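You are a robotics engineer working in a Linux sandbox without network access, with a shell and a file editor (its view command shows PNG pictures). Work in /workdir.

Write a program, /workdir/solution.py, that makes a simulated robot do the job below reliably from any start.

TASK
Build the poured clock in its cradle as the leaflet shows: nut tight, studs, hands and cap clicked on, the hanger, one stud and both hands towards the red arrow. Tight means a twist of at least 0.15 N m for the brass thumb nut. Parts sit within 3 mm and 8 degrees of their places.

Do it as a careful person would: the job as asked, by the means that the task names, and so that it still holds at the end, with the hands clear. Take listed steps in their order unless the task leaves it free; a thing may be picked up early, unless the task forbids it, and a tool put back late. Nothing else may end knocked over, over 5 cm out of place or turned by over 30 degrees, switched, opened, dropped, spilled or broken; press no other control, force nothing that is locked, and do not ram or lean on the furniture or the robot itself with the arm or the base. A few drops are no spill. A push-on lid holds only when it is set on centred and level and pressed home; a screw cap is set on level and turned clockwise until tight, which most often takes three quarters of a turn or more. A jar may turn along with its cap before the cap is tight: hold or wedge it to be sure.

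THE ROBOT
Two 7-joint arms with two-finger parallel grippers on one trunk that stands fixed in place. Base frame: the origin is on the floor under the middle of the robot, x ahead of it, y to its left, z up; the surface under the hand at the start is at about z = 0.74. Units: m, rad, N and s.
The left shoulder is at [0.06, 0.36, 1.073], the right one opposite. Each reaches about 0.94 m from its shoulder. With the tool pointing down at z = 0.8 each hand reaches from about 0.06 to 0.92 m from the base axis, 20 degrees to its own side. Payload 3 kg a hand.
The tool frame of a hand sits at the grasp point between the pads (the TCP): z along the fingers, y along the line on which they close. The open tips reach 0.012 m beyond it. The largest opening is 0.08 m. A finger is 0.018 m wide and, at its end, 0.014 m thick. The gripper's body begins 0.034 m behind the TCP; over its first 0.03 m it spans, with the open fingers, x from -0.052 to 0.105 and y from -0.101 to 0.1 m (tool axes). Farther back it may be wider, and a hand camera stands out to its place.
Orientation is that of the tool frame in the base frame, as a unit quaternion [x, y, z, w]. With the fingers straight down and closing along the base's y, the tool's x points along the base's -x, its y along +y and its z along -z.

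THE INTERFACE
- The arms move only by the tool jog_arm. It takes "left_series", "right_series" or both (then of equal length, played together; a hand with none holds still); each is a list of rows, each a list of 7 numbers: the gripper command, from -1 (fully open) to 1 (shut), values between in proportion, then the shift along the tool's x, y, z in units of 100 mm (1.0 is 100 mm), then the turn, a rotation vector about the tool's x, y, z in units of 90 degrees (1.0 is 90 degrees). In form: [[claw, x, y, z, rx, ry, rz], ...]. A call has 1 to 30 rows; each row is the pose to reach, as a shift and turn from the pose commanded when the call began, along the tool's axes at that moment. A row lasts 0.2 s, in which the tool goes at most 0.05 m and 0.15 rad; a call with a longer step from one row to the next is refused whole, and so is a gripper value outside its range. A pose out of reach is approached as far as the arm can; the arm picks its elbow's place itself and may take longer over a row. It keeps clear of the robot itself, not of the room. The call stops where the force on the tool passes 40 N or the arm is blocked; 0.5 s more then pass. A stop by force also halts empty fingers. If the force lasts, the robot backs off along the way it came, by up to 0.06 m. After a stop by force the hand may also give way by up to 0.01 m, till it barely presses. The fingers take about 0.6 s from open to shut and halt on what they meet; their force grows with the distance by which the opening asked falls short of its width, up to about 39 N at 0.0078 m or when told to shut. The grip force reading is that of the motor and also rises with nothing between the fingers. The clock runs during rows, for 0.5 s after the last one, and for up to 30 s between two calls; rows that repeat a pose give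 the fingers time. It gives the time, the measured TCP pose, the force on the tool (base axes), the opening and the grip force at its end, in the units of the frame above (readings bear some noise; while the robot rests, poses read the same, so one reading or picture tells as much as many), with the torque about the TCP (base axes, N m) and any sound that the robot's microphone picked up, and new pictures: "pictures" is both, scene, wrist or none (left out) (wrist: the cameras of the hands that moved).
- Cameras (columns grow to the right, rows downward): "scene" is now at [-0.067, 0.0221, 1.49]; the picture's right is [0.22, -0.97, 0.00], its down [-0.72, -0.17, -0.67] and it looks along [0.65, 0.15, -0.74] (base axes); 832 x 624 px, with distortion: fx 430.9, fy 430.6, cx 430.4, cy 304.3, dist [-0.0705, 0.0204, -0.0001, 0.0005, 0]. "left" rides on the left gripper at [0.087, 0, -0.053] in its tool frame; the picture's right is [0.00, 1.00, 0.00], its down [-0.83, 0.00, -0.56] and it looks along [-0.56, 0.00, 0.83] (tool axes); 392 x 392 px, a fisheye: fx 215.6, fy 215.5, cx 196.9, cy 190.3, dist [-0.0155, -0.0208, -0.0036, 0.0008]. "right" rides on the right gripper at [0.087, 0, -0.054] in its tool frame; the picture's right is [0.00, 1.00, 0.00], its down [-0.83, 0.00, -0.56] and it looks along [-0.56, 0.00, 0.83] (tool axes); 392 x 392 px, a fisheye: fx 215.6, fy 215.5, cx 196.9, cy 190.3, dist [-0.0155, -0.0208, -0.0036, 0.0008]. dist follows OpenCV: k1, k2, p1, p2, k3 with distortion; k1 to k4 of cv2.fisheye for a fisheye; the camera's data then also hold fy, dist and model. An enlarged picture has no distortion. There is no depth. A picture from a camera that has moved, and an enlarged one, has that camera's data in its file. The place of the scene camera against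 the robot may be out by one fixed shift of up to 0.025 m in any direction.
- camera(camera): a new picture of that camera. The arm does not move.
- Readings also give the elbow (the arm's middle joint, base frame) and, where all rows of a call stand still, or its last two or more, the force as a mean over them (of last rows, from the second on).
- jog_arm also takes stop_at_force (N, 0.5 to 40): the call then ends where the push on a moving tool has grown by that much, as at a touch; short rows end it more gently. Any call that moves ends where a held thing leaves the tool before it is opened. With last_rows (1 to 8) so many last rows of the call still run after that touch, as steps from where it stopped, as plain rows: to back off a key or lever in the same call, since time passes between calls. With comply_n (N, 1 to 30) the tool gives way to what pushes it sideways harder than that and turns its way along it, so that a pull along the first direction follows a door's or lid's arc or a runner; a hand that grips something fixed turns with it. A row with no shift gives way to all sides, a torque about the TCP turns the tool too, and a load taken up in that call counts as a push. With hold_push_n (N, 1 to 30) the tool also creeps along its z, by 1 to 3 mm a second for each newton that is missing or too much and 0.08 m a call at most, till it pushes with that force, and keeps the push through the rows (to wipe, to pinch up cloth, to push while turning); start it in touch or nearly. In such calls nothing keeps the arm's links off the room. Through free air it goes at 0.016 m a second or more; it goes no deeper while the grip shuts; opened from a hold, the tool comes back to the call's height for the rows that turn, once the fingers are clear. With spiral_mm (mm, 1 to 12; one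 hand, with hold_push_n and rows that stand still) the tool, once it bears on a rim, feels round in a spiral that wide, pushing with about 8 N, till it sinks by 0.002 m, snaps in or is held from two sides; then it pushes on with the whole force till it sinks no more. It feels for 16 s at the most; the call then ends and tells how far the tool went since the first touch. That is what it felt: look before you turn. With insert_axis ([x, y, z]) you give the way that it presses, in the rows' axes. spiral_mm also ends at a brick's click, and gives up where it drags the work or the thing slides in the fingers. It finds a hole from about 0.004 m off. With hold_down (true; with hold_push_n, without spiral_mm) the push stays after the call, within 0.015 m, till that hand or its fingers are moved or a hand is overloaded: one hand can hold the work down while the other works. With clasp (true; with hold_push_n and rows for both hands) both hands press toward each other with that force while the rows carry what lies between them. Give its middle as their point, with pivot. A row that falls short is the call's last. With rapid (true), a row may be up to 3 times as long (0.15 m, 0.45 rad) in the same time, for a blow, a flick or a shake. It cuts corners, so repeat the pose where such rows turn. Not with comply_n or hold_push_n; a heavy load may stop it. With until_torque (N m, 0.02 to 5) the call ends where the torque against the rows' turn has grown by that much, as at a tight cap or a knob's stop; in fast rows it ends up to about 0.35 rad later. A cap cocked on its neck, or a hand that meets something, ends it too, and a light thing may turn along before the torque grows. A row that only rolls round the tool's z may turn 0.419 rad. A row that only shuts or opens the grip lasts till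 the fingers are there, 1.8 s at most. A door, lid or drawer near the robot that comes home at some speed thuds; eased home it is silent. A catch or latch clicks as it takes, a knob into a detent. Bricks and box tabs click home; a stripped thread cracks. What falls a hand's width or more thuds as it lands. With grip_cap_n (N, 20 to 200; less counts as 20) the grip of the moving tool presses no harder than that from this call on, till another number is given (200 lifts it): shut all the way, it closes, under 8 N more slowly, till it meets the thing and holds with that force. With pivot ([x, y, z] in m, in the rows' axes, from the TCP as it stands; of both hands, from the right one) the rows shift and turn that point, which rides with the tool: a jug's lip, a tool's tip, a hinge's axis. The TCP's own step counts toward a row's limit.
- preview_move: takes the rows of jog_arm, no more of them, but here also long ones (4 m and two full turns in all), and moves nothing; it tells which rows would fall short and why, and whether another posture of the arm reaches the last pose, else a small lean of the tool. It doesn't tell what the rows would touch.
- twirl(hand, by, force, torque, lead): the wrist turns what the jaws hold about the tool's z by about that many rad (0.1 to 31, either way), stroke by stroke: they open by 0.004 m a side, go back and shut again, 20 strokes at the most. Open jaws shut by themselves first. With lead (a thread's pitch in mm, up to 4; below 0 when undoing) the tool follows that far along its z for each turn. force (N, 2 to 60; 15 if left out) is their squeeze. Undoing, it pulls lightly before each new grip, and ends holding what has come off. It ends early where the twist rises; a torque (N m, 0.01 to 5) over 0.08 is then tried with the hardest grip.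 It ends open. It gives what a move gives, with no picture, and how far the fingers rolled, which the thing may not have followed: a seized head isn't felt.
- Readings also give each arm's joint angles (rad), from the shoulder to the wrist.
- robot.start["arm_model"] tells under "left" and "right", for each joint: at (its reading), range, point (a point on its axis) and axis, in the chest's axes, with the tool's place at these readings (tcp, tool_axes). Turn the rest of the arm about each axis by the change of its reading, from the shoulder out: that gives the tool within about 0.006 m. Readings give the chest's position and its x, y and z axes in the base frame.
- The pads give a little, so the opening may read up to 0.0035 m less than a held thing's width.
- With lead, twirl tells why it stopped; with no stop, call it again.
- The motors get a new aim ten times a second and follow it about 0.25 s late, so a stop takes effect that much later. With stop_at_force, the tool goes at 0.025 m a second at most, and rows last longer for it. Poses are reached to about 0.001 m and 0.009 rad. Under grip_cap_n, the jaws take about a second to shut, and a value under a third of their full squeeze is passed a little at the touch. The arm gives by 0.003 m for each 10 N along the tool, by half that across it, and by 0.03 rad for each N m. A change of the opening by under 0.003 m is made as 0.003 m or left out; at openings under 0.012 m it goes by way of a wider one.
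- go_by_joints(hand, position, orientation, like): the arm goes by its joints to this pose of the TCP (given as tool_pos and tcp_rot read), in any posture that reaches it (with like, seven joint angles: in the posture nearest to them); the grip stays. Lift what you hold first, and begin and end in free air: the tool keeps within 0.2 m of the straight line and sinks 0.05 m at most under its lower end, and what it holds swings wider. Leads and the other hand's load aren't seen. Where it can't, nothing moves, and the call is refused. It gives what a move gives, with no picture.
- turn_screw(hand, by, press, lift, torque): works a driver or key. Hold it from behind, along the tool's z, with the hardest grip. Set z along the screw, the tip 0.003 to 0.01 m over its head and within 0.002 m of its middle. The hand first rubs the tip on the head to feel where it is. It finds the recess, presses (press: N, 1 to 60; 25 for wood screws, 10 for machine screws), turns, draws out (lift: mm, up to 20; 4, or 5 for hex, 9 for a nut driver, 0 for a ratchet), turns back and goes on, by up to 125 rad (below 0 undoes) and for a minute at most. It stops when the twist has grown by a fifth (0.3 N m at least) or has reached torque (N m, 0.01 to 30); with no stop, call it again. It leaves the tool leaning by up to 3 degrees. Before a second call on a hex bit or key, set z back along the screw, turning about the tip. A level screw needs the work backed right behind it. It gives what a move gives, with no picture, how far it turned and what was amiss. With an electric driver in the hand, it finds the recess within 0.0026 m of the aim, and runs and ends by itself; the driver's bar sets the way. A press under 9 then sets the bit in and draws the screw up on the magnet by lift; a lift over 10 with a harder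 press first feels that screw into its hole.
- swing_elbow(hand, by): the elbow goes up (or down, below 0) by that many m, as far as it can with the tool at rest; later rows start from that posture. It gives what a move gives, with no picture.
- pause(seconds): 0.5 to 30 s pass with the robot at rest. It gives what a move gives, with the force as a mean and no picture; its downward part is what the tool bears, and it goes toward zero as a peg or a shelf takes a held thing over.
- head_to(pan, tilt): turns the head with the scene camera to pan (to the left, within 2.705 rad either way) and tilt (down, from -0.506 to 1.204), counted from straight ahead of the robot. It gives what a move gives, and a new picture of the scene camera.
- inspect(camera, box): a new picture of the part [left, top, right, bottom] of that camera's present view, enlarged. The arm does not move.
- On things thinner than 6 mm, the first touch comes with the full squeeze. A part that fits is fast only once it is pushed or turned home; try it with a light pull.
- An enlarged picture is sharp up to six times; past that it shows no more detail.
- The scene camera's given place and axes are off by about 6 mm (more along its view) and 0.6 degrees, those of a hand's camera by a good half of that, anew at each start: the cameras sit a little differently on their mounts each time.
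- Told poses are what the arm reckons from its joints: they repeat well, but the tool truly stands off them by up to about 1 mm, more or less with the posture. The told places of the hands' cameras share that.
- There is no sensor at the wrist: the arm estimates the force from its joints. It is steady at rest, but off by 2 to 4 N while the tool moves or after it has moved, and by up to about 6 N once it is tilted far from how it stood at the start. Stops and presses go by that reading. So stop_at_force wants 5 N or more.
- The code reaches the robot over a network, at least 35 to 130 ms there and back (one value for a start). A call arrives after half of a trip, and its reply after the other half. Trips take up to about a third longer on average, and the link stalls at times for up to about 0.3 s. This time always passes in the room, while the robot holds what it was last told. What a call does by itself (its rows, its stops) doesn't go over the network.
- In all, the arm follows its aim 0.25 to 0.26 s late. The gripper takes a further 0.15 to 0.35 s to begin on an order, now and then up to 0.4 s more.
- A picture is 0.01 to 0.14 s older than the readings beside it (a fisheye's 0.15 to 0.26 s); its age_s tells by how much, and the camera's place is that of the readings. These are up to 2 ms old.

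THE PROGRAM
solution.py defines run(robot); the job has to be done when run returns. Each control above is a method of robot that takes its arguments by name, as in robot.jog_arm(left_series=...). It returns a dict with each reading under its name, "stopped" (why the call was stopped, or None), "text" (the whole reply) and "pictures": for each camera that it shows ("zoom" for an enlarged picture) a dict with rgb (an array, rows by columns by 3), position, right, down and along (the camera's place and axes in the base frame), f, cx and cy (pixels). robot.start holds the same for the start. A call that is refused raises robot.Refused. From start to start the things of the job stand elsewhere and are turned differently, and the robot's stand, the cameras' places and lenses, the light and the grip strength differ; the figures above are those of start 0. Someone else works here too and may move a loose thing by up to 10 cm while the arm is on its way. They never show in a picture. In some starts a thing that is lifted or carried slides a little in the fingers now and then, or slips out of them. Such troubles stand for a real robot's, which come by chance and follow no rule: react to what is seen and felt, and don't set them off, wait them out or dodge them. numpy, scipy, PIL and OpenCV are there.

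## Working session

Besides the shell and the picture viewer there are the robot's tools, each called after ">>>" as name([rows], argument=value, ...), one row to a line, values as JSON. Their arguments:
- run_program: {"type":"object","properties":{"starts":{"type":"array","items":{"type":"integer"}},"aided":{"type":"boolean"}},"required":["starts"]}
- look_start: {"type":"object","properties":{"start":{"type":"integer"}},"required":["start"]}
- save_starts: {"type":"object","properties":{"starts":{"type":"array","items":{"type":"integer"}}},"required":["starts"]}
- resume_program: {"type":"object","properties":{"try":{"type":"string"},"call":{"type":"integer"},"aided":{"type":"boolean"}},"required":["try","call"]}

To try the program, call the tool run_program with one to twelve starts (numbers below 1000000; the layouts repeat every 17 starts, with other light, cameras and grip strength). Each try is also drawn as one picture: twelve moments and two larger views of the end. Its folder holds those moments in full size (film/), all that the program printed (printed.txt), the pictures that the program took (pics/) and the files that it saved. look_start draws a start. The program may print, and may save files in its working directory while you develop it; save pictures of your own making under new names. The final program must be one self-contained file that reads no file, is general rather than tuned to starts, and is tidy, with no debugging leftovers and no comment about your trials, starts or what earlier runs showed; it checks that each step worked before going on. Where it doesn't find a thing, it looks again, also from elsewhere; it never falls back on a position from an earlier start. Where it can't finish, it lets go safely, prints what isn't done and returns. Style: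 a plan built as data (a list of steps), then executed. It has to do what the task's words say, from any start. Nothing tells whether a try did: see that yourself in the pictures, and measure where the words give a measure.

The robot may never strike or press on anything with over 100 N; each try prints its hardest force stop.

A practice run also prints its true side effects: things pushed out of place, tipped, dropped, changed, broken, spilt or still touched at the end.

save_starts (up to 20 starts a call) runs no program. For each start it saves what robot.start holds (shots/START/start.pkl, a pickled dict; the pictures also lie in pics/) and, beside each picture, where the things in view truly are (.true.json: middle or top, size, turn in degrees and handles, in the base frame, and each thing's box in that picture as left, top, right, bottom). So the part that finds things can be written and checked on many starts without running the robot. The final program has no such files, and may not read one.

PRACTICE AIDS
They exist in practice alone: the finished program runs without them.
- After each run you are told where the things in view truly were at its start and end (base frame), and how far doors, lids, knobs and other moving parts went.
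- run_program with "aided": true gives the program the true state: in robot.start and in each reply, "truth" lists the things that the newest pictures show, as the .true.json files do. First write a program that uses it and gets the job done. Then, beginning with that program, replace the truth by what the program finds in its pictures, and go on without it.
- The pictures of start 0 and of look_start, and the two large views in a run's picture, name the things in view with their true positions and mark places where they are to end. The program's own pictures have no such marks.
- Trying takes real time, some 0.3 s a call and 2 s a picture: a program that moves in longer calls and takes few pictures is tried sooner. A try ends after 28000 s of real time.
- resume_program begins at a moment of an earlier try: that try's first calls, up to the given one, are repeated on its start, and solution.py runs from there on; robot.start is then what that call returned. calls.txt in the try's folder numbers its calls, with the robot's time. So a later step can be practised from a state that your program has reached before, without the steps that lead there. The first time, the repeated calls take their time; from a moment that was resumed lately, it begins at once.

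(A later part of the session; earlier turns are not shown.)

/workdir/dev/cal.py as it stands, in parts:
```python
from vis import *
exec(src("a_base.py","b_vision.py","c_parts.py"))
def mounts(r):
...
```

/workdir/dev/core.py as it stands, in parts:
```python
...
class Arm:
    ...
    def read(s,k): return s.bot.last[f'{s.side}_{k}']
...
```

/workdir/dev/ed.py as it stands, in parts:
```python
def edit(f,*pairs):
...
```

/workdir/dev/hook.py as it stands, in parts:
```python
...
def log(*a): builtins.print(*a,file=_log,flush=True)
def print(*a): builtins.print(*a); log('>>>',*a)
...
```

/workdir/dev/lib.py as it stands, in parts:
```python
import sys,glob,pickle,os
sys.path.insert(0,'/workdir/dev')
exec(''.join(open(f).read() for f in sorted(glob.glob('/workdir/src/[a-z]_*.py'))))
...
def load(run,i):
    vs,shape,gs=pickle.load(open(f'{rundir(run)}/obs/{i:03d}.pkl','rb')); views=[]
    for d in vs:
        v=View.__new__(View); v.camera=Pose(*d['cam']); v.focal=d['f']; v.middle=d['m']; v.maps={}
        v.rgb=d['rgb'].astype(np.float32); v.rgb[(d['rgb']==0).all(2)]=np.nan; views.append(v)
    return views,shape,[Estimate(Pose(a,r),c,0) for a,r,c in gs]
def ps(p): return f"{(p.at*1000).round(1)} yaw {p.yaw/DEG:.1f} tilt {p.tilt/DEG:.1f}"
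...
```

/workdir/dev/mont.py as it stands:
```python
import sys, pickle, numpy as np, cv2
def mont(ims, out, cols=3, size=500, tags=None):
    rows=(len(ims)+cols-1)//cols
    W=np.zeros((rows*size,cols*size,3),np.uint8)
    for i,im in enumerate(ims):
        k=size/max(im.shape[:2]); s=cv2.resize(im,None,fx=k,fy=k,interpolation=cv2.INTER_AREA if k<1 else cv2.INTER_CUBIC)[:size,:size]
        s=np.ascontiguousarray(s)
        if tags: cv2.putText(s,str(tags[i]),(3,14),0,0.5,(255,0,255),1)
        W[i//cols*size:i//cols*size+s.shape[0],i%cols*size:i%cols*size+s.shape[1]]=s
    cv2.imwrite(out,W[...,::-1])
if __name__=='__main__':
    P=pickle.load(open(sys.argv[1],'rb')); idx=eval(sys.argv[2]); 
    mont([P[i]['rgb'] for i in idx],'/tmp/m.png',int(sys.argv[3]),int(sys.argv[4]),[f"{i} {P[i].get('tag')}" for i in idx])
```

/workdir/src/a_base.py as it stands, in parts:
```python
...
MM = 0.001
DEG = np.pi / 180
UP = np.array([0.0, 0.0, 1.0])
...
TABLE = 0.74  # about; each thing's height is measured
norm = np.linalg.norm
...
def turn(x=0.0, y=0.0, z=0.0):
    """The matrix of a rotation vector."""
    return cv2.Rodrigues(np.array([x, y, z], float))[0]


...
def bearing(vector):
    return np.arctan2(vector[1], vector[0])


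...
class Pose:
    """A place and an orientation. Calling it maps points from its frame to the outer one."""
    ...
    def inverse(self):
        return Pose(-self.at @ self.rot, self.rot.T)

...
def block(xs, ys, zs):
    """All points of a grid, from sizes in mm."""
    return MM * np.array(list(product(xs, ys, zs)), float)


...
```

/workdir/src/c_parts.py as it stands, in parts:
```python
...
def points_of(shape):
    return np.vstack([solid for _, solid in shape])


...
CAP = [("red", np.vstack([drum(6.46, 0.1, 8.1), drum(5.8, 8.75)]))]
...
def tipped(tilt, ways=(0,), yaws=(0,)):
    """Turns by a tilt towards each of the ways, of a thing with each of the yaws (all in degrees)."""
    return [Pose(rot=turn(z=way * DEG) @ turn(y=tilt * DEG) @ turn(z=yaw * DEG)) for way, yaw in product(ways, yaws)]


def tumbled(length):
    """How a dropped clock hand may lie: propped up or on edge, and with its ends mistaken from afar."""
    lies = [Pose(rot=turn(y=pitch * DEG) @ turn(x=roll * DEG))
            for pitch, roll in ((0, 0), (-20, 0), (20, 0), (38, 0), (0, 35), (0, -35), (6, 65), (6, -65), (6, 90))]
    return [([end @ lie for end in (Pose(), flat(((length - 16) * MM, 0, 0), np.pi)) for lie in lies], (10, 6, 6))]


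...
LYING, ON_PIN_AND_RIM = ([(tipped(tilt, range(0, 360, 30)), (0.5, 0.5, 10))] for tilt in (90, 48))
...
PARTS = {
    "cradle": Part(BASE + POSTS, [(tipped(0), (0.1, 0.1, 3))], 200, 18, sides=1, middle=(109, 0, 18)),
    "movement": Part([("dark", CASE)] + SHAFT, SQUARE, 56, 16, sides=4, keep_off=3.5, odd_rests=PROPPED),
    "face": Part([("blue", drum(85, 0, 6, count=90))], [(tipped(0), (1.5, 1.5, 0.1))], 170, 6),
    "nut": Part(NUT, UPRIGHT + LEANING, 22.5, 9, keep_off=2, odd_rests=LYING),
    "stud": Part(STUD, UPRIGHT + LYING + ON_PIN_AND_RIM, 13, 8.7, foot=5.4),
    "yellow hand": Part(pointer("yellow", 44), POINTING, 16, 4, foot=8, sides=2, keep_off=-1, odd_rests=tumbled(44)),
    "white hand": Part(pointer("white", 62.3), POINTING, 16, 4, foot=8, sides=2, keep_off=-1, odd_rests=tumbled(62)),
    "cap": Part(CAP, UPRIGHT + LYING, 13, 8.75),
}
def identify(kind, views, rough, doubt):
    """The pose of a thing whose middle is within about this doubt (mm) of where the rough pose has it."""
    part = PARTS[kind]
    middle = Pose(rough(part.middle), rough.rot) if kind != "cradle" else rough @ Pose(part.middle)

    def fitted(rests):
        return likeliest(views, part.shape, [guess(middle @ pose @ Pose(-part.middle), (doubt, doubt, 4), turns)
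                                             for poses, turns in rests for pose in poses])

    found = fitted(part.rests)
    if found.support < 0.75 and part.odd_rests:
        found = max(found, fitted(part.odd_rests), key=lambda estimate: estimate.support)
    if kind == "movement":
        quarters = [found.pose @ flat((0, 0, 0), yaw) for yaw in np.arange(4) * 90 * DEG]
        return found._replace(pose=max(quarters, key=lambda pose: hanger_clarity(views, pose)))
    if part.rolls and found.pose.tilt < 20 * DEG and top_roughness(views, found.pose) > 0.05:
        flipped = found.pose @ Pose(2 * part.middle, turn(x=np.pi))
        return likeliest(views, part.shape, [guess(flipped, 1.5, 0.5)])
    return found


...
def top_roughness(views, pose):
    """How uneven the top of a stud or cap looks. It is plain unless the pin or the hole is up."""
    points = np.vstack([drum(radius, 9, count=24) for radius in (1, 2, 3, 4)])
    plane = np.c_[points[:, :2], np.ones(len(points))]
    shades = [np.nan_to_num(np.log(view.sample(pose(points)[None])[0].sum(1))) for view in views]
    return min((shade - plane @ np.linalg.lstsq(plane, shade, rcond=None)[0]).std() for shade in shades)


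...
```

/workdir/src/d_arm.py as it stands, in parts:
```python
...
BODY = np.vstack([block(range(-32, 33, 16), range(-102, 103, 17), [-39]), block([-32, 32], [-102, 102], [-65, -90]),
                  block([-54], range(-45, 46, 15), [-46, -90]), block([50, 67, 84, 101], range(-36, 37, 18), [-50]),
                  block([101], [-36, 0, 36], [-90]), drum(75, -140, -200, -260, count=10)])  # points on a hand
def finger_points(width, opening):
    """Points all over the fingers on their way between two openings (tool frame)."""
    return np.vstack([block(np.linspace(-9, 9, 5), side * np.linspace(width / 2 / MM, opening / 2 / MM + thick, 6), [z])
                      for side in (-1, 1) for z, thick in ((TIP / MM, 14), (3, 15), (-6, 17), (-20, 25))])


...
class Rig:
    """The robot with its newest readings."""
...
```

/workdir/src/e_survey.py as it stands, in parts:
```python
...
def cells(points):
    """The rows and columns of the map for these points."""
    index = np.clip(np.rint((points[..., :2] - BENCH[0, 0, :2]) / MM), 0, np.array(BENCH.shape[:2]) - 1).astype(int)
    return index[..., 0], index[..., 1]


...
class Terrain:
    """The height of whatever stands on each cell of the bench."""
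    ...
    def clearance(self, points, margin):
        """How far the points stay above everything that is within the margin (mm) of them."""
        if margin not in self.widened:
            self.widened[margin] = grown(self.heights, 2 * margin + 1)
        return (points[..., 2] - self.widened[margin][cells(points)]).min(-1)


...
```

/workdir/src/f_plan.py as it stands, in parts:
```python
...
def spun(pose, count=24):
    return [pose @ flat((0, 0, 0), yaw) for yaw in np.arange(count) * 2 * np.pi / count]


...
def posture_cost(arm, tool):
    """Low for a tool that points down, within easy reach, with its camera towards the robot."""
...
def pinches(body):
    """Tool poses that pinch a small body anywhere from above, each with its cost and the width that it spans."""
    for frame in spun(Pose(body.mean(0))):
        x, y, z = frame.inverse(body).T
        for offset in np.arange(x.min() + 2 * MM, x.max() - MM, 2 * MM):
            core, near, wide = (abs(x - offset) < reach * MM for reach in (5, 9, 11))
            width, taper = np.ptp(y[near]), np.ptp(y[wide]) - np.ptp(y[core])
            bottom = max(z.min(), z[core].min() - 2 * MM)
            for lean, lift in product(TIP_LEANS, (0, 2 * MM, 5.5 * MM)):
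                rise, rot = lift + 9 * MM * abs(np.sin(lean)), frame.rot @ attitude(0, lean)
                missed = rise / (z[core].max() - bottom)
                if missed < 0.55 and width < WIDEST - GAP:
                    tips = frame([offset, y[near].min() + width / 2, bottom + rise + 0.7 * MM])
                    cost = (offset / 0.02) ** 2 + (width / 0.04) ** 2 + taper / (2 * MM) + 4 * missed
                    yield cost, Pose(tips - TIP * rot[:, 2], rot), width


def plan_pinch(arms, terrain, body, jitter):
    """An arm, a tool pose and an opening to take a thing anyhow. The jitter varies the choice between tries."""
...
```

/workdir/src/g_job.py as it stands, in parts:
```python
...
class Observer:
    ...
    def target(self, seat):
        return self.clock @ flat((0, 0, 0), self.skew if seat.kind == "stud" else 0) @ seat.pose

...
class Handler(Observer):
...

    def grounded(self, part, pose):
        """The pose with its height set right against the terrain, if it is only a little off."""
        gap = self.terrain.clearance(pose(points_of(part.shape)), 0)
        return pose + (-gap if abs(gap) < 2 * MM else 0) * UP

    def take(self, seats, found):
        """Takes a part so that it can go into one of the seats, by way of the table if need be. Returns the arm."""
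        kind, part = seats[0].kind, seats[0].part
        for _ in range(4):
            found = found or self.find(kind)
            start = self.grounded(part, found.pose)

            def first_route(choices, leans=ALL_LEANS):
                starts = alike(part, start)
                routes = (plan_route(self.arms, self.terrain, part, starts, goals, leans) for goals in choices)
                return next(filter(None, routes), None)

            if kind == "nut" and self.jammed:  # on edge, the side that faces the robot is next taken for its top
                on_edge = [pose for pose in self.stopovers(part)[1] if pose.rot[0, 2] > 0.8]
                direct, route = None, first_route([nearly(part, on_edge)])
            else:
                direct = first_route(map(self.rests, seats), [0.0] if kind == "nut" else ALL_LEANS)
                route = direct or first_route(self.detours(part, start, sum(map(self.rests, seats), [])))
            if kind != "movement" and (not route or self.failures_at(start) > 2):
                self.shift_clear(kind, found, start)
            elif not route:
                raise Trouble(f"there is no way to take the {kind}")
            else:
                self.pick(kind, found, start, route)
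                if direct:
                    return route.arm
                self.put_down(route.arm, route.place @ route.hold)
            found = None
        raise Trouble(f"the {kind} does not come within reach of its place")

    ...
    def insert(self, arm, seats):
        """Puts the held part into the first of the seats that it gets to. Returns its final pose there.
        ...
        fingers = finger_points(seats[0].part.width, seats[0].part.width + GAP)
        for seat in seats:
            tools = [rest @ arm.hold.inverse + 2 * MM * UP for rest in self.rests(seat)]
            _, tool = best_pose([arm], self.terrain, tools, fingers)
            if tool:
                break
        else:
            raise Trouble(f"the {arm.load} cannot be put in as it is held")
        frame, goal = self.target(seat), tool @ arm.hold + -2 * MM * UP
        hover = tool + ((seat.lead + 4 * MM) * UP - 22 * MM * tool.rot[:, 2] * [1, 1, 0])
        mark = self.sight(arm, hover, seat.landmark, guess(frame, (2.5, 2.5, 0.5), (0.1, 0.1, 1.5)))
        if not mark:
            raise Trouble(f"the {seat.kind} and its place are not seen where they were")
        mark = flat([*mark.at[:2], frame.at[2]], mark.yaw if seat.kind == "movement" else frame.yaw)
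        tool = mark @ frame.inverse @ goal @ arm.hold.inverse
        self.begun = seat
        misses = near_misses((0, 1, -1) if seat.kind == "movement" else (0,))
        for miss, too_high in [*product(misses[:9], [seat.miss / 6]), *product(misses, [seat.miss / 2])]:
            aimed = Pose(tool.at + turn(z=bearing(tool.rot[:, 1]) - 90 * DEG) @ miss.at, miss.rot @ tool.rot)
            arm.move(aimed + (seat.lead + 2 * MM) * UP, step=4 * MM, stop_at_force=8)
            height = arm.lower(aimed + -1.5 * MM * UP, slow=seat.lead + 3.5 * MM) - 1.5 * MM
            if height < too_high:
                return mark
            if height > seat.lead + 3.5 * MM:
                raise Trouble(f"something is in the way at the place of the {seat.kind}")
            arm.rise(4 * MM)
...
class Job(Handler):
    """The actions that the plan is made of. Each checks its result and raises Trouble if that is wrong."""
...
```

```bash
cd /workdir; dev/lg 059_start228 10 10 | grep "ident\|route\|>>>" | cut -c1-140 | head -9; echo; dev/lg 059_start229 10 10 | grep "ident\|>>>\|sight s\|survey" | sed 's/survey.*cap:/survey cap:/' | cut -c1-125 | sed -n '5,34p'; echo; dev/lg 059_start226 3 3 | grep "ident\|>>>\|sight s\|survey\|!!" | sed 's/survey.*nut:/survey nut:/; s/stu:.*//' | cut -c1-125 | head -14
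```

```text
 obs102 fitted<identify s0.91 [633,-287.1 748.3] y0.0 t0.0 d[0.2 0.1 0.7] || cap[634, -287, 753]y-91t0 stud[599, 23, 794]y-131t0
 route 1.2s right cost 0.87 mid [0,0,11] pick [633,-287.1 764.3] hd 0 ln 0 rl 0 place [626,87.7 829.2] hd 36 ln 0 rl 0
>>> cap clicked on: the cap has slipped out of the fingers
 obs106 fitted<identify s0.75 [580.2 -11.8 745.7] y24.4 t89.9 d[-3.9 -3.8 5.7] || cap[584, -8, 746]y42t90 stud[599, 23, 794]y-131t0
 route 3.8s none
 route 7.8s right cost 7.38 mid [-2,0,12.4] pick [425.8 -74.2 756,] hd 45 ln 50 rl 0 place [618.4 82.1 826.5] hd 36 ln -40 rl 0
 route 5.7s none
 route 6.7s none
>>> cap clicked on: there is no room for the fingers

>>> cap clicked on: the cap has slipped out of the fingers
 survey cap:[732 -11]
 obs113 fitted<identify s0.55 [728.9 -12.3 743.8] y0.0 t0.2 d[-3,-1.2 3.8] || cap[729, -12, 747]y-45t138 stud[734, 24, 794]y-
 obs115 ident s0.54 [728.8 -12.4 752.2] y0.0 t179.6 d[0.1 0.1 0.3] || cap[729, -12, 747]y-45t138 stud[734, 24, 794]y-3t0
>>> cap clicked on: the cap is not where it was seen
 survey cap:[731 -11]
 obs117 fitted<identify s0.59 [724.3 -11.2 748.6] y-170.4 t90.1 d[-6.7 0.1 8.6] || cap[729, -12, 747]y-45t138 stud[734, 24, 7
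>>> cap clicked on: the cap is not where it was seen
 survey cap:[731 -12]
 obs119 fitted<identify s0.52 [732.5 -11,748.3] y-131.8 t90.0 d[1.5 1.1 8.3] || cap[729, -12, 747]y-45t138 stud[734, 24, 794]
>>> cap clicked on: the cap is not where it was seen
 survey cap:[731 -12]
 obs121 fitted<identify s0.61 [728.7 -12.6 744.5] y0.0 t0.1 d[-2.2 0.5 4.5] || cap[729, -12, 747]y-45t138 stud[734, 24, 794]y
 obs123 ident s0.61 [728.7 -12.7 752.9] y0.0 t179.8 d[0.1 0.1 0.3] || cap[729, -12, 747]y-45t138 stud[734, 24, 794]y-3t0
 obs125 spot<sight s0.35 [729.6 -13.3 753,] y0.0 t179.8 d[0.9 0.6 0,] || cap[729, -12, 747]y-45t138 stud[734, 24, 794]y-3t0
 obs126 spot<sight s0.34 [728.3 -13,753.1] y0.0 t179.8 d[0.4 0.3 0.1] || cap[729, -12, 747]y-45t138 stud[734, 24, 794]y-3t0
 obs127 spot<sight s0.41 [728.5 -11.8 752.7] y0.0 t179.8 d[0.1 0.9 0.2] || cap[729, -12, 747]y-45t138 stud[734, 24, 794]y-3t0
>>> cap clicked on: the cap has moved
 survey cap:[732 -11]
 obs128 fitted<identify s0.60 [724.5 -11,748.5] y-174.6 t90.1 d[-7.5 0.1 8.5] || cap[729, -12, 747]y-45t138 stud[734, 24, 794
 obs130 spot<sight s0.32 [726.2 -10.6 748.1] y-171.8 t90.1 d[1.7 0.4 0.5] || cap[729, -12, 747]y-45t138 stud[734, 24, 794]y-3
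 obs131 spot<sight s0.24 [726,-12.1 747,] y-175.7 t90.1 d[1.5 -1.1 -1.5] || cap[729, -12, 747]y-45t138 stud[734, 24, 794]y-3t
 obs132 spot<sight s0.27 [723,-10.5 747.9] y-173.5 t90.1 d[-1.5 0.5 0.7] || cap[729, -12, 747]y-45t138 stud[734, 24, 794]y-3t
>>> cap clicked on: the cap has moved
 survey cap:[732 -11]
 obs133 fitted<identify s0.49 [732.7 -10.9 747.7] y-135.8 t90.0 d[0.8 0.2 7.7] || cap[729, -12, 747]y-45t138 stud[734, 24, 79
>>> cap clicked on: the cap is not where it was seen
>>> Not done: cap clicked on

 survey nut:[567 -254] 
 obs22 fitted<identify s0.79 [565.1 -249.9 744.9] y-179.1 t27.7 d[-1.7 3.6 4.9] || nut[564, -250, 749]y103t28 stud[666, -212,
 obs24 spot<sight s0.86 [566.1 -248.1 745.3] y-179.1 t27.9 d[1,1.9 0.4] || nut[564, -250, 749]y103t28 stud[666, -212, 756]y55
 obs25 spot<sight s0.71 [566.2 -250.6 745.1] y-179.3 t27.8 d[0.1 -2.5 0.3] || nut[564, -250, 749]y103t28 stud[666, -212, 756]
 obs27 spot<sight s0.74 [746.4 -14.8 792.7] y90.3 t0.0 d[0.3 -3,0.1] || face[748, -14, 789]y-10t0 movement[748, -5, 794]y90t0
 !! stopped in row 11 (left hand): the held thing left the tool; the commanded pose is now the measured one
>>> nut tight, a stud hole to the arrow: the nut has slipped out of the fingers
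 survey nut:[752 -11] 
 obs28 fitted<identify s0.28 [669.2 -240.1 745.9] y-179.7 t21.4 d[-3,3.5 -3.1] || yellow[686, -243, 759]y-2t0 stud[666, -212,
 obs30 fitted<identify s0.23 [669.6 -245.7 754.5] y100.7 t89.9 d[1.9 -2.1 1,] || yellow[686, -243, 759]y-2t0 stud[666, -212, 
>>> nut tight, a stud hole to the arrow: the nut is not where it was seen
 survey nut:[752 -11] 
 obs32 fitted<identify s0.40 [670.9 -242.5 746.3] y116.8 t16.9 d[-3.2 1.2 -2.7] || yellow[686, -243, 759]y-2t0 stud[666, -212
 obs34 fitted<identify s0.29 [693.3 -247.3 755.5] y88.2 t89.8 d[23.7 -3.7 2,] || yellow[686, -243, 759]y-2t0 stud[666, -212, 
```

```bash
cd /workdir; python3 - <<'E'
import cv2,numpy as np
ims=[cv2.resize(cv2.imread(f'runs/059_start{s}/obs/{i:03d}.jpg'),(380,380),interpolation=cv2.INTER_AREA) for s,i in ((228,106),(228,107),(229,113),(229,114),(229,121),(229,122),(229,125),(229,126))]
cv2.imwrite('/tmp/m.png',np.vstack([np.hstack(ims[:4]),np.hstack(ims[4:])]))
E
for s in 056_start21{3,6,8} 056_start220 059_start22{1,4,5,7,8} 059_start23{0,1,3}; do echo $s $(grep -h "skew" runs/$s/log.txt | grep -v obs | grep "clock yaw" | awk '{print $2}') '|' $(grep -h "clock yaw" runs/$s/log.txt | tail -1 | sed 's/.*clock yaw//'); done
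```

```text
056_start213 -7.5 -2.5 -1.0 -1.5 | 166.4)
056_start216 -17.0 -0.0 -1.5 | -0.3)
056_start218 10.0 -1.5 -1.0 | 169.2)
056_start220 -22.0 0.0 -1.5 | -167.0)
059_start221 -7.5 -0.5 -0.0 | 171.7)
059_start224 -2.5 -1.0 -2.5 | -0.1)
059_start225 -27.0 0.5 -0.5 -0.5 | -166.2)
059_start227 -18.0 0.0 -2.0 | -179.4)
059_start228 -7.5 -0.5 0.5 | -23.6)
059_start230 -5.0 -3.5 -2.5 -1.5 -0.5 | 166.4)
059_start231 -14.5 -3.0 -1.5 -1.0 | 84.6)
059_start233 -16.5 -0.0 2.5 | -0.3)
```

View /tmp/m.png

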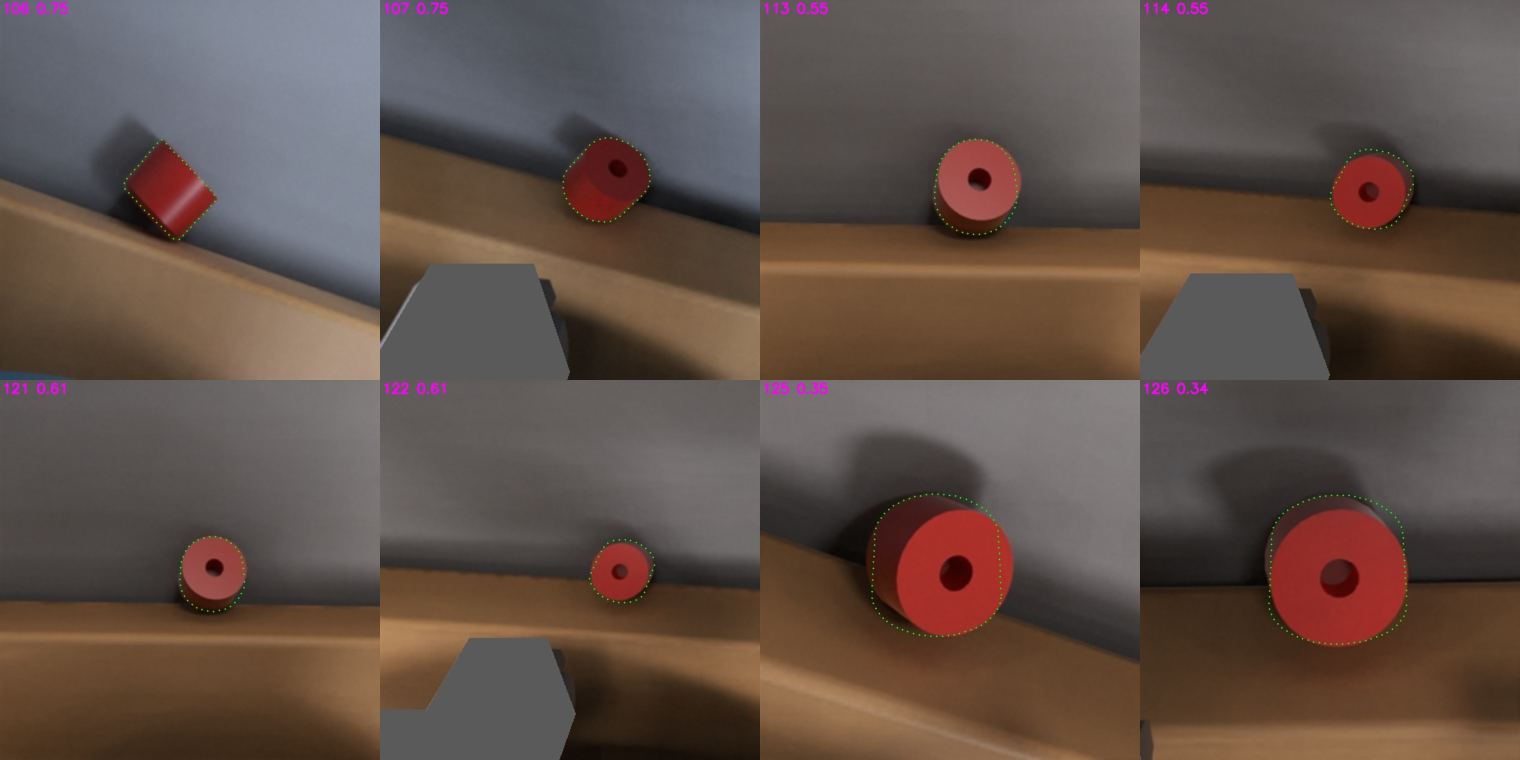

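```bash
cd /workdir; cat > dev/t38.py <<'E'
import glob,re,numpy as np
rows=[]
for f in sorted(glob.glob('runs/047*/log.txt')+glob.glob('runs/05[69]*/log.txt')):
    t=open(f).read()
    if '=== step 10' not in t: continue
    cr=re.findall(r'cradle\[.*?\]y(-?\d+)',t[:t.index('=== step 3')]); w=lambda a:(a+45)%90-45
    s3=t[t.index('=== step 3'):t.index('=== step 4')]
    sk=re.findall(r'face\[[^\]]*\]y(-?\d+)t0.*\n\s+skew (\S+) \(clock yaw (\S+)\)',s3)
    late=re.findall(r'face\[[^\]]*\]y(-?\d+)t0',t[t.index('=== step 8'):]); mv=re.findall(r'movement\[[^\]]*\]y(-?\d+)t0',t[t.index('=== step 8'):])
    if len(sk)<2 or not cr or not late: continue
    c=float(cr[-1]); rows.append([float(sk[-2][1]),w(float(sk[-2][0])-c),float(sk[-1][1]),w(float(sk[-1][0])-c),w(float(late[-1])-c),w(float(sk[-1][2])-c),w(float(mv[-1])-c) if mv else np.nan])
R=np.array(rows); print(len(R),'before(meas,true) after(meas,true) end, clockyaw err, movement'); print(np.nanmean(R,0).round(2),np.nanstd(R,0).round(2))
E
python3 dev/t38.py; cat > dev/t39.py <<'E'
from lib import *
s=pickle.load(open('/workdir/runs/059_start228/state10.pkl','rb'))
class F: start=s['start']
rig=Rig(F); T=Terrain(cv2.imdecode(s['heights'],-1)/10000+TABLE)
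pose=Pose([.5802,-.0118,.7465],turn(z=24.4*DEG)@turn(y=90*DEG)); body=pose(points_of(CAP))
print(body.mean(0)*1000,'clear',T.clearance(body,0)*1000)
r,c=cells(body.mean(0)); print(((T.heights[r-24:r+25:3,c-24:c+25:3]-TABLE)*1000).round().astype(int)[::-1,::-1])
n=a=b=0
for cost,tool,width in pinches(body):
    n+=1; f=T.clearance(tool(finger_points(width,width+8*MM)),0)>0.5*MM; h=T.clearance(tool(BODY),10)>0; a+=f; b+=h
    if f and h: print(cost,tool.at,[posture_cost(x,tool) for x in rig.arms])
print(n,a,b)
E
cd dev; python3 t39.py
```

```text
2 before(meas,true) after(meas,true) end, clockyaw err, movement
[-0.5  -0.5  -0.5  -0.5  -1.    0.05  0.  ] [0.5  0.5  0.5  0.5  0.   0.05 0.  ]
[585.35  -9.47 746.5 ] clear -16.02626904788329
[[51 51 51 51 17 17 17 17 17 17 17  0  0  0  0  0  0]
 [51 51 51 51 17 17 17 17 17 17  0  0  0  0  0  0  0]
 [51 51 51 51 17 17 17 17 17 17  0  0  0  0  0  0  0]
 [51 51 51 17 17 17 17 17 17  0  0  0  0  0  0  0  0]
 [51 51 51 17 17 17 17 17 17  0  0  0  0  0  0  0  0]
 [51 51 51 17 17 17 17 17 17  0  0  0  0  0  0  0  0]
 [51 51 17 17 17 17 17 17  0  0  0  0  0  0  0  0  0]
 [51 51 17 17 17 17 17 17  0  0  0  0  0  0  0  0  0]
 [51 17 17 17 17 17 17  0  0  0  0  0  0  0  0  0  0]
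 [51 17 17 17 17 17 17  0  0  0  0  0  0  0  0  0  0]
 [17 17 17 17 17 17  0  0  0  0  0  0  0  0  0  0  0]
 [17 17 17 17 17 17  0  0  0  0  0  0  0  0  0  0  0]
 [17 17 17 17 17  0  0  0  0  0  0  0  0  0  0  0  0]
 [17 17 17 17 17  0  0  0  0  0  0  0  0  0  0  0  0]
 [17 17 17 17 17  0  0  0  0  0  0  0  0  0  0  0  0]
 [17 17 17 17  0  0  0  0  0  0  0  0  0  0  0  0  0]
 [17 17 17 17  0  0  0  0  0  0  0  0  0  0  0  0  0]]
1794 0 311
```

```bash
cd /workdir; python3 - <<'E'
import sys; sys.path.insert(0,'/workdir/dev')
from ed import edit
edit('g_job.py',
('''    def grounded(self, part, pose):''','''    def take(''','''    def grounded(self, part, pose):
        """The pose set right against the terrain, if it is only a little off: clear of walls and on the ground."""
        points = points_of(part.shape)
        body = pose(points[points[:, 2] >= 0])
        for shift in sorted(block(range(-6, 7), range(-6, 7), [0]), key=norm):
            gap = self.terrain.clearance(body + shift, 0)
            if gap > -3 * MM:
                return pose + (shift - (gap if gap < 2 * MM else 0) * UP)
        return pose

'''),
('''        frame, goal = self.target(seat), tool @ arm.hold + -2 * MM * UP
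''','''        self.begun = seat
        frame, goal = self.target(seat), tool @ arm.hold + -2 * MM * UP
'''),
('''        self.begun = seat
        misses = near''','''        misses = near'''))
edit('f_plan.py',
('''    for frame in spun(Pose(body.mean(0))):''','''    for frame in spun(Pose(body.mean(0)), 36):'''))
edit('c_parts.py',
('''def tumbled(length):''','''def aslant(*tilts):
    """How a round part may lean on something."""
    return [(tipped(tilt, range(0, 360, 45)), (10, 10, 0.1)) for tilt in tilts]


def tumbled(length):'''),
('''keep_off=2, odd_rests=LYING),''','''keep_off=2, odd_rests=LYING + aslant(55)),'''),
('''13, 8.7, foot=5.4),''','''13, 8.7, foot=5.4, odd_rests=aslant(22, 120, 150)),'''),
('''UPRIGHT + LYING, 13, 8.75),''','''UPRIGHT + LYING, 13, 8.75, odd_rests=aslant(28, 58)),'''),
('''    if part.rolls and found.pose.tilt < 20 * DEG and top_roughness(views, found.pose) > 0.05:
''','''    alike_both_ways = kind == "cap" or kind == "stud" and found.pose.tilt < 30 * DEG  # by the outline
    if alike_both_ways and top_roughness(views, found.pose) > 0.05:
'''),
('''    """How uneven the top of a stud or cap looks. It is plain unless the pin or the hole is up."""
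''','''    """How uneven the top of a stud or cap looks, if it shows. It is plain unless it is the pin's or the hole's side."""
    views = [view for view in views if (eye := pose.inverse(view.camera.at))[2] > 0.4 * norm(eye)]
'''),
('''    return min((shade - plane @ np.linalg.lstsq(plane, shade, rcond=None)[0]).std() for shade in shades)
''','''    return min(((shade - plane @ np.linalg.lstsq(plane, shade, rcond=None)[0]).std() for shade in shades), default=0)
'''))
E
cat > dev/t39.py <<'E'
from lib import *
import time
for run,i,true in (('059_start228',106,None),('059_start229',113,None),('059_start229',121,None)):
    s=pickle.load(open(f'/workdir/runs/{run}/state10.pkl','rb'))
    class F: start=s['start']
    j=Job(F); j.terrain=T=Terrain(cv2.imdecode(s['heights'],-1)/10000+TABLE)
    views,shape,gs=load(run,i); t=time.time()
    e=identify('cap',views,Pose(gs[0].pose.at),7); st=j.grounded(PARTS['cap'],e.pose)
    print(run,f"{e.support:.2f}",ps(e.pose),'mid',e.pose(PARTS['cap'].middle)*1000,'shift',(st.at-e.pose.at)*1000,f"{time.time()-t:.0f}s"); t=time.time()
    arm,tool,op=plan_pinch(j.arms,T,st(points_of(CAP)),0)
    print('  ',arm.side,tool.at*1000,'hd',bearing(tool.rot[:,1])/DEG-90,'lean',np.arcsin(tool.rot[2,0])/DEG,op*1000,'mid in tool',tool.inverse(st(PARTS['cap'].middle))*1000,f"{time.time()-t:.0f}s")
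E
cd dev; python3 t39.py; cat > t38.py <<'E'
import glob,re,numpy as np
rows=[]; w=lambda a:(a+45)%90-45
for f in sorted(glob.glob('/workdir/runs/047*/log.txt')+glob.glob('/workdir/runs/05[69]*/log.txt')):
    t=open(f).read()
    if '=== step 10' not in t: continue
    cr=re.findall(r'cradle\[[^\]]*\]y(-?\d+)',t[:t.index('=== step 3')]); s3=t[t.index('=== step 3'):t.index('=== step 4')]
    sk=re.findall(r'skew (\S+) \(clock yaw (\S+)\)',s3)
    st=np.array(re.findall(r'stud\[(\d+), (-?\d+), 79[45]\]',t[t.index('=== step 4'):t.index('=== step 5')])[:1],float)
    fy=lambda a,b:re.findall(r'face\[[^\]]*\]y(-?\d+)t0',t[t.index(f'=== step {a}'):t.index(f'=== step {b}') if b else None])
    if len(sk)<2 or not cr: continue
    c=float(cr[-1]); g=lambda x,i:w(float(x[i])-c) if x else np.nan
    rows.append([float(sk[-2][0]),float(sk[-1][0]),g(fy(4,5),0),g(fy(5,6),0),g(fy(7,8),0),g(fy(8,None),-1),w(float(sk[-1][1])-c)])
R=np.array(rows); print(len(R),'meas before, meas after, true at step 4, 5, 7, end; clock yaw err'); print(np.nanmean(R,0).round(2),np.nanstd(R,0).round(2),np.isfinite(R).sum(0))
E
python3 t38.py
```

```text
059_start228 0.76 [580.2 -11.8 745.7] yaw 22.4 tilt 89.9 mid [583.37  -8.84 745.71] shift [-1.   -2.    0.76] 0s
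   left [579.65 -17.94 754.38] hd -109.99999999999999 lean 9.999999999999998 23.14435944942727 mid in tool [6.11 0.12 9.11] 1s
059_start229 0.83 [727.2 -15.5 751.2] yaw -161.7 tilt 122.3 mid [729.05 -12.29 748.87] shift [ 0.   -1.   -1.42] 1s
   right [727.33 -22.64 755.34] hd 80.0 lean -20.0 22.65226947513065 mid in tool [-6.24 -0.08 10.66] 1s
059_start229 0.84 [727.2 -15.8 751.7] yaw -159.6 tilt 125.3 mid [729.02 -12.71 749.16] shift [ 0.   -1.   -1.74] 1s
   right [727.63 -21.13 754.38] hd 80.0 lean -10.0 22.650396413076304 mid in tool [-6.23 -0.08  8.16] 1s
31 meas before, meas after, true at step 4, 5, 7, end; clock yaw err
[-0.48 -0.27 -0.54 -1.91 -0.88 -1.   -0.13] [0.59 1.29 1.34 1.   1.78 0.   0.34] [31 31 13 11 17  2 31]
```

```bash
cd /workdir; ls; ls dev; wc -l src/*; cat dev/mk
```

```text
dev
pics
runs
shots
solution.py
src
start0
cal.py
core.py
data.py
drops
e1.py
e10.py
e11.py
e12.py
e13.py
e2.py
e3.py
e4.py
e5.py
e6.py
e7.py
e8.py
e9.py
ed.py
face_ok.py
hook.py
hook0.py
kin.py
lg
lib.py
lib0.py
mk
mont.py
ob
sv
t1.py
t10.py
t11.py
t12.py
t13.py
t14.py
t15.py
t16.py
t17.py
t18.py
t2.py
t20.py
t21.py
t22.py
t23.py
t24.py
t25.py
t26.py
t27.py
t28.py
t29.py
t29b.py
t3.py
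t30.py
t31.py
t32.py
t33.py
t34.py
t35.py
t36.py
t37.py
t38.py
t39.py
t4.py
t5.py
t6.py
t7.py
t8.py
t9.py
vis.py
x_drop.py
x_press.py
x_press2.py
xp
  117 src/a_base.py
  169 src/b_vision.py
  146 src/c_parts.py
  288 src/d_arm.py
  183 src/e_survey.py
  122 src/f_plan.py
  841 src/g_job.py
 1866 total
#!/bin/bash
# mk [final] | mk LAST ATTEMPTS [RUN FIRST]
cd /workdir
if [ "$1" = final ]; then cat src/[a-z]_*.py > solution.py; exit; fi
{ cat src/[a-z]_*.py dev/hook.py; echo "LAST=${1:-99}; ATTEMPTS=${2:-ATTEMPTS}; RESUME='$3'; FIRST=${4:-0}; SAVE=${SAVE:-1}"; [ -n "$EXTRA" ] && cat $EXTRA; } > solution.py
python3 -m py_compile solution.py && rm -rf __pycache__
[ -n "$3" ] && grep "=== step $4 " runs/$3/log.txt
exit 0
```

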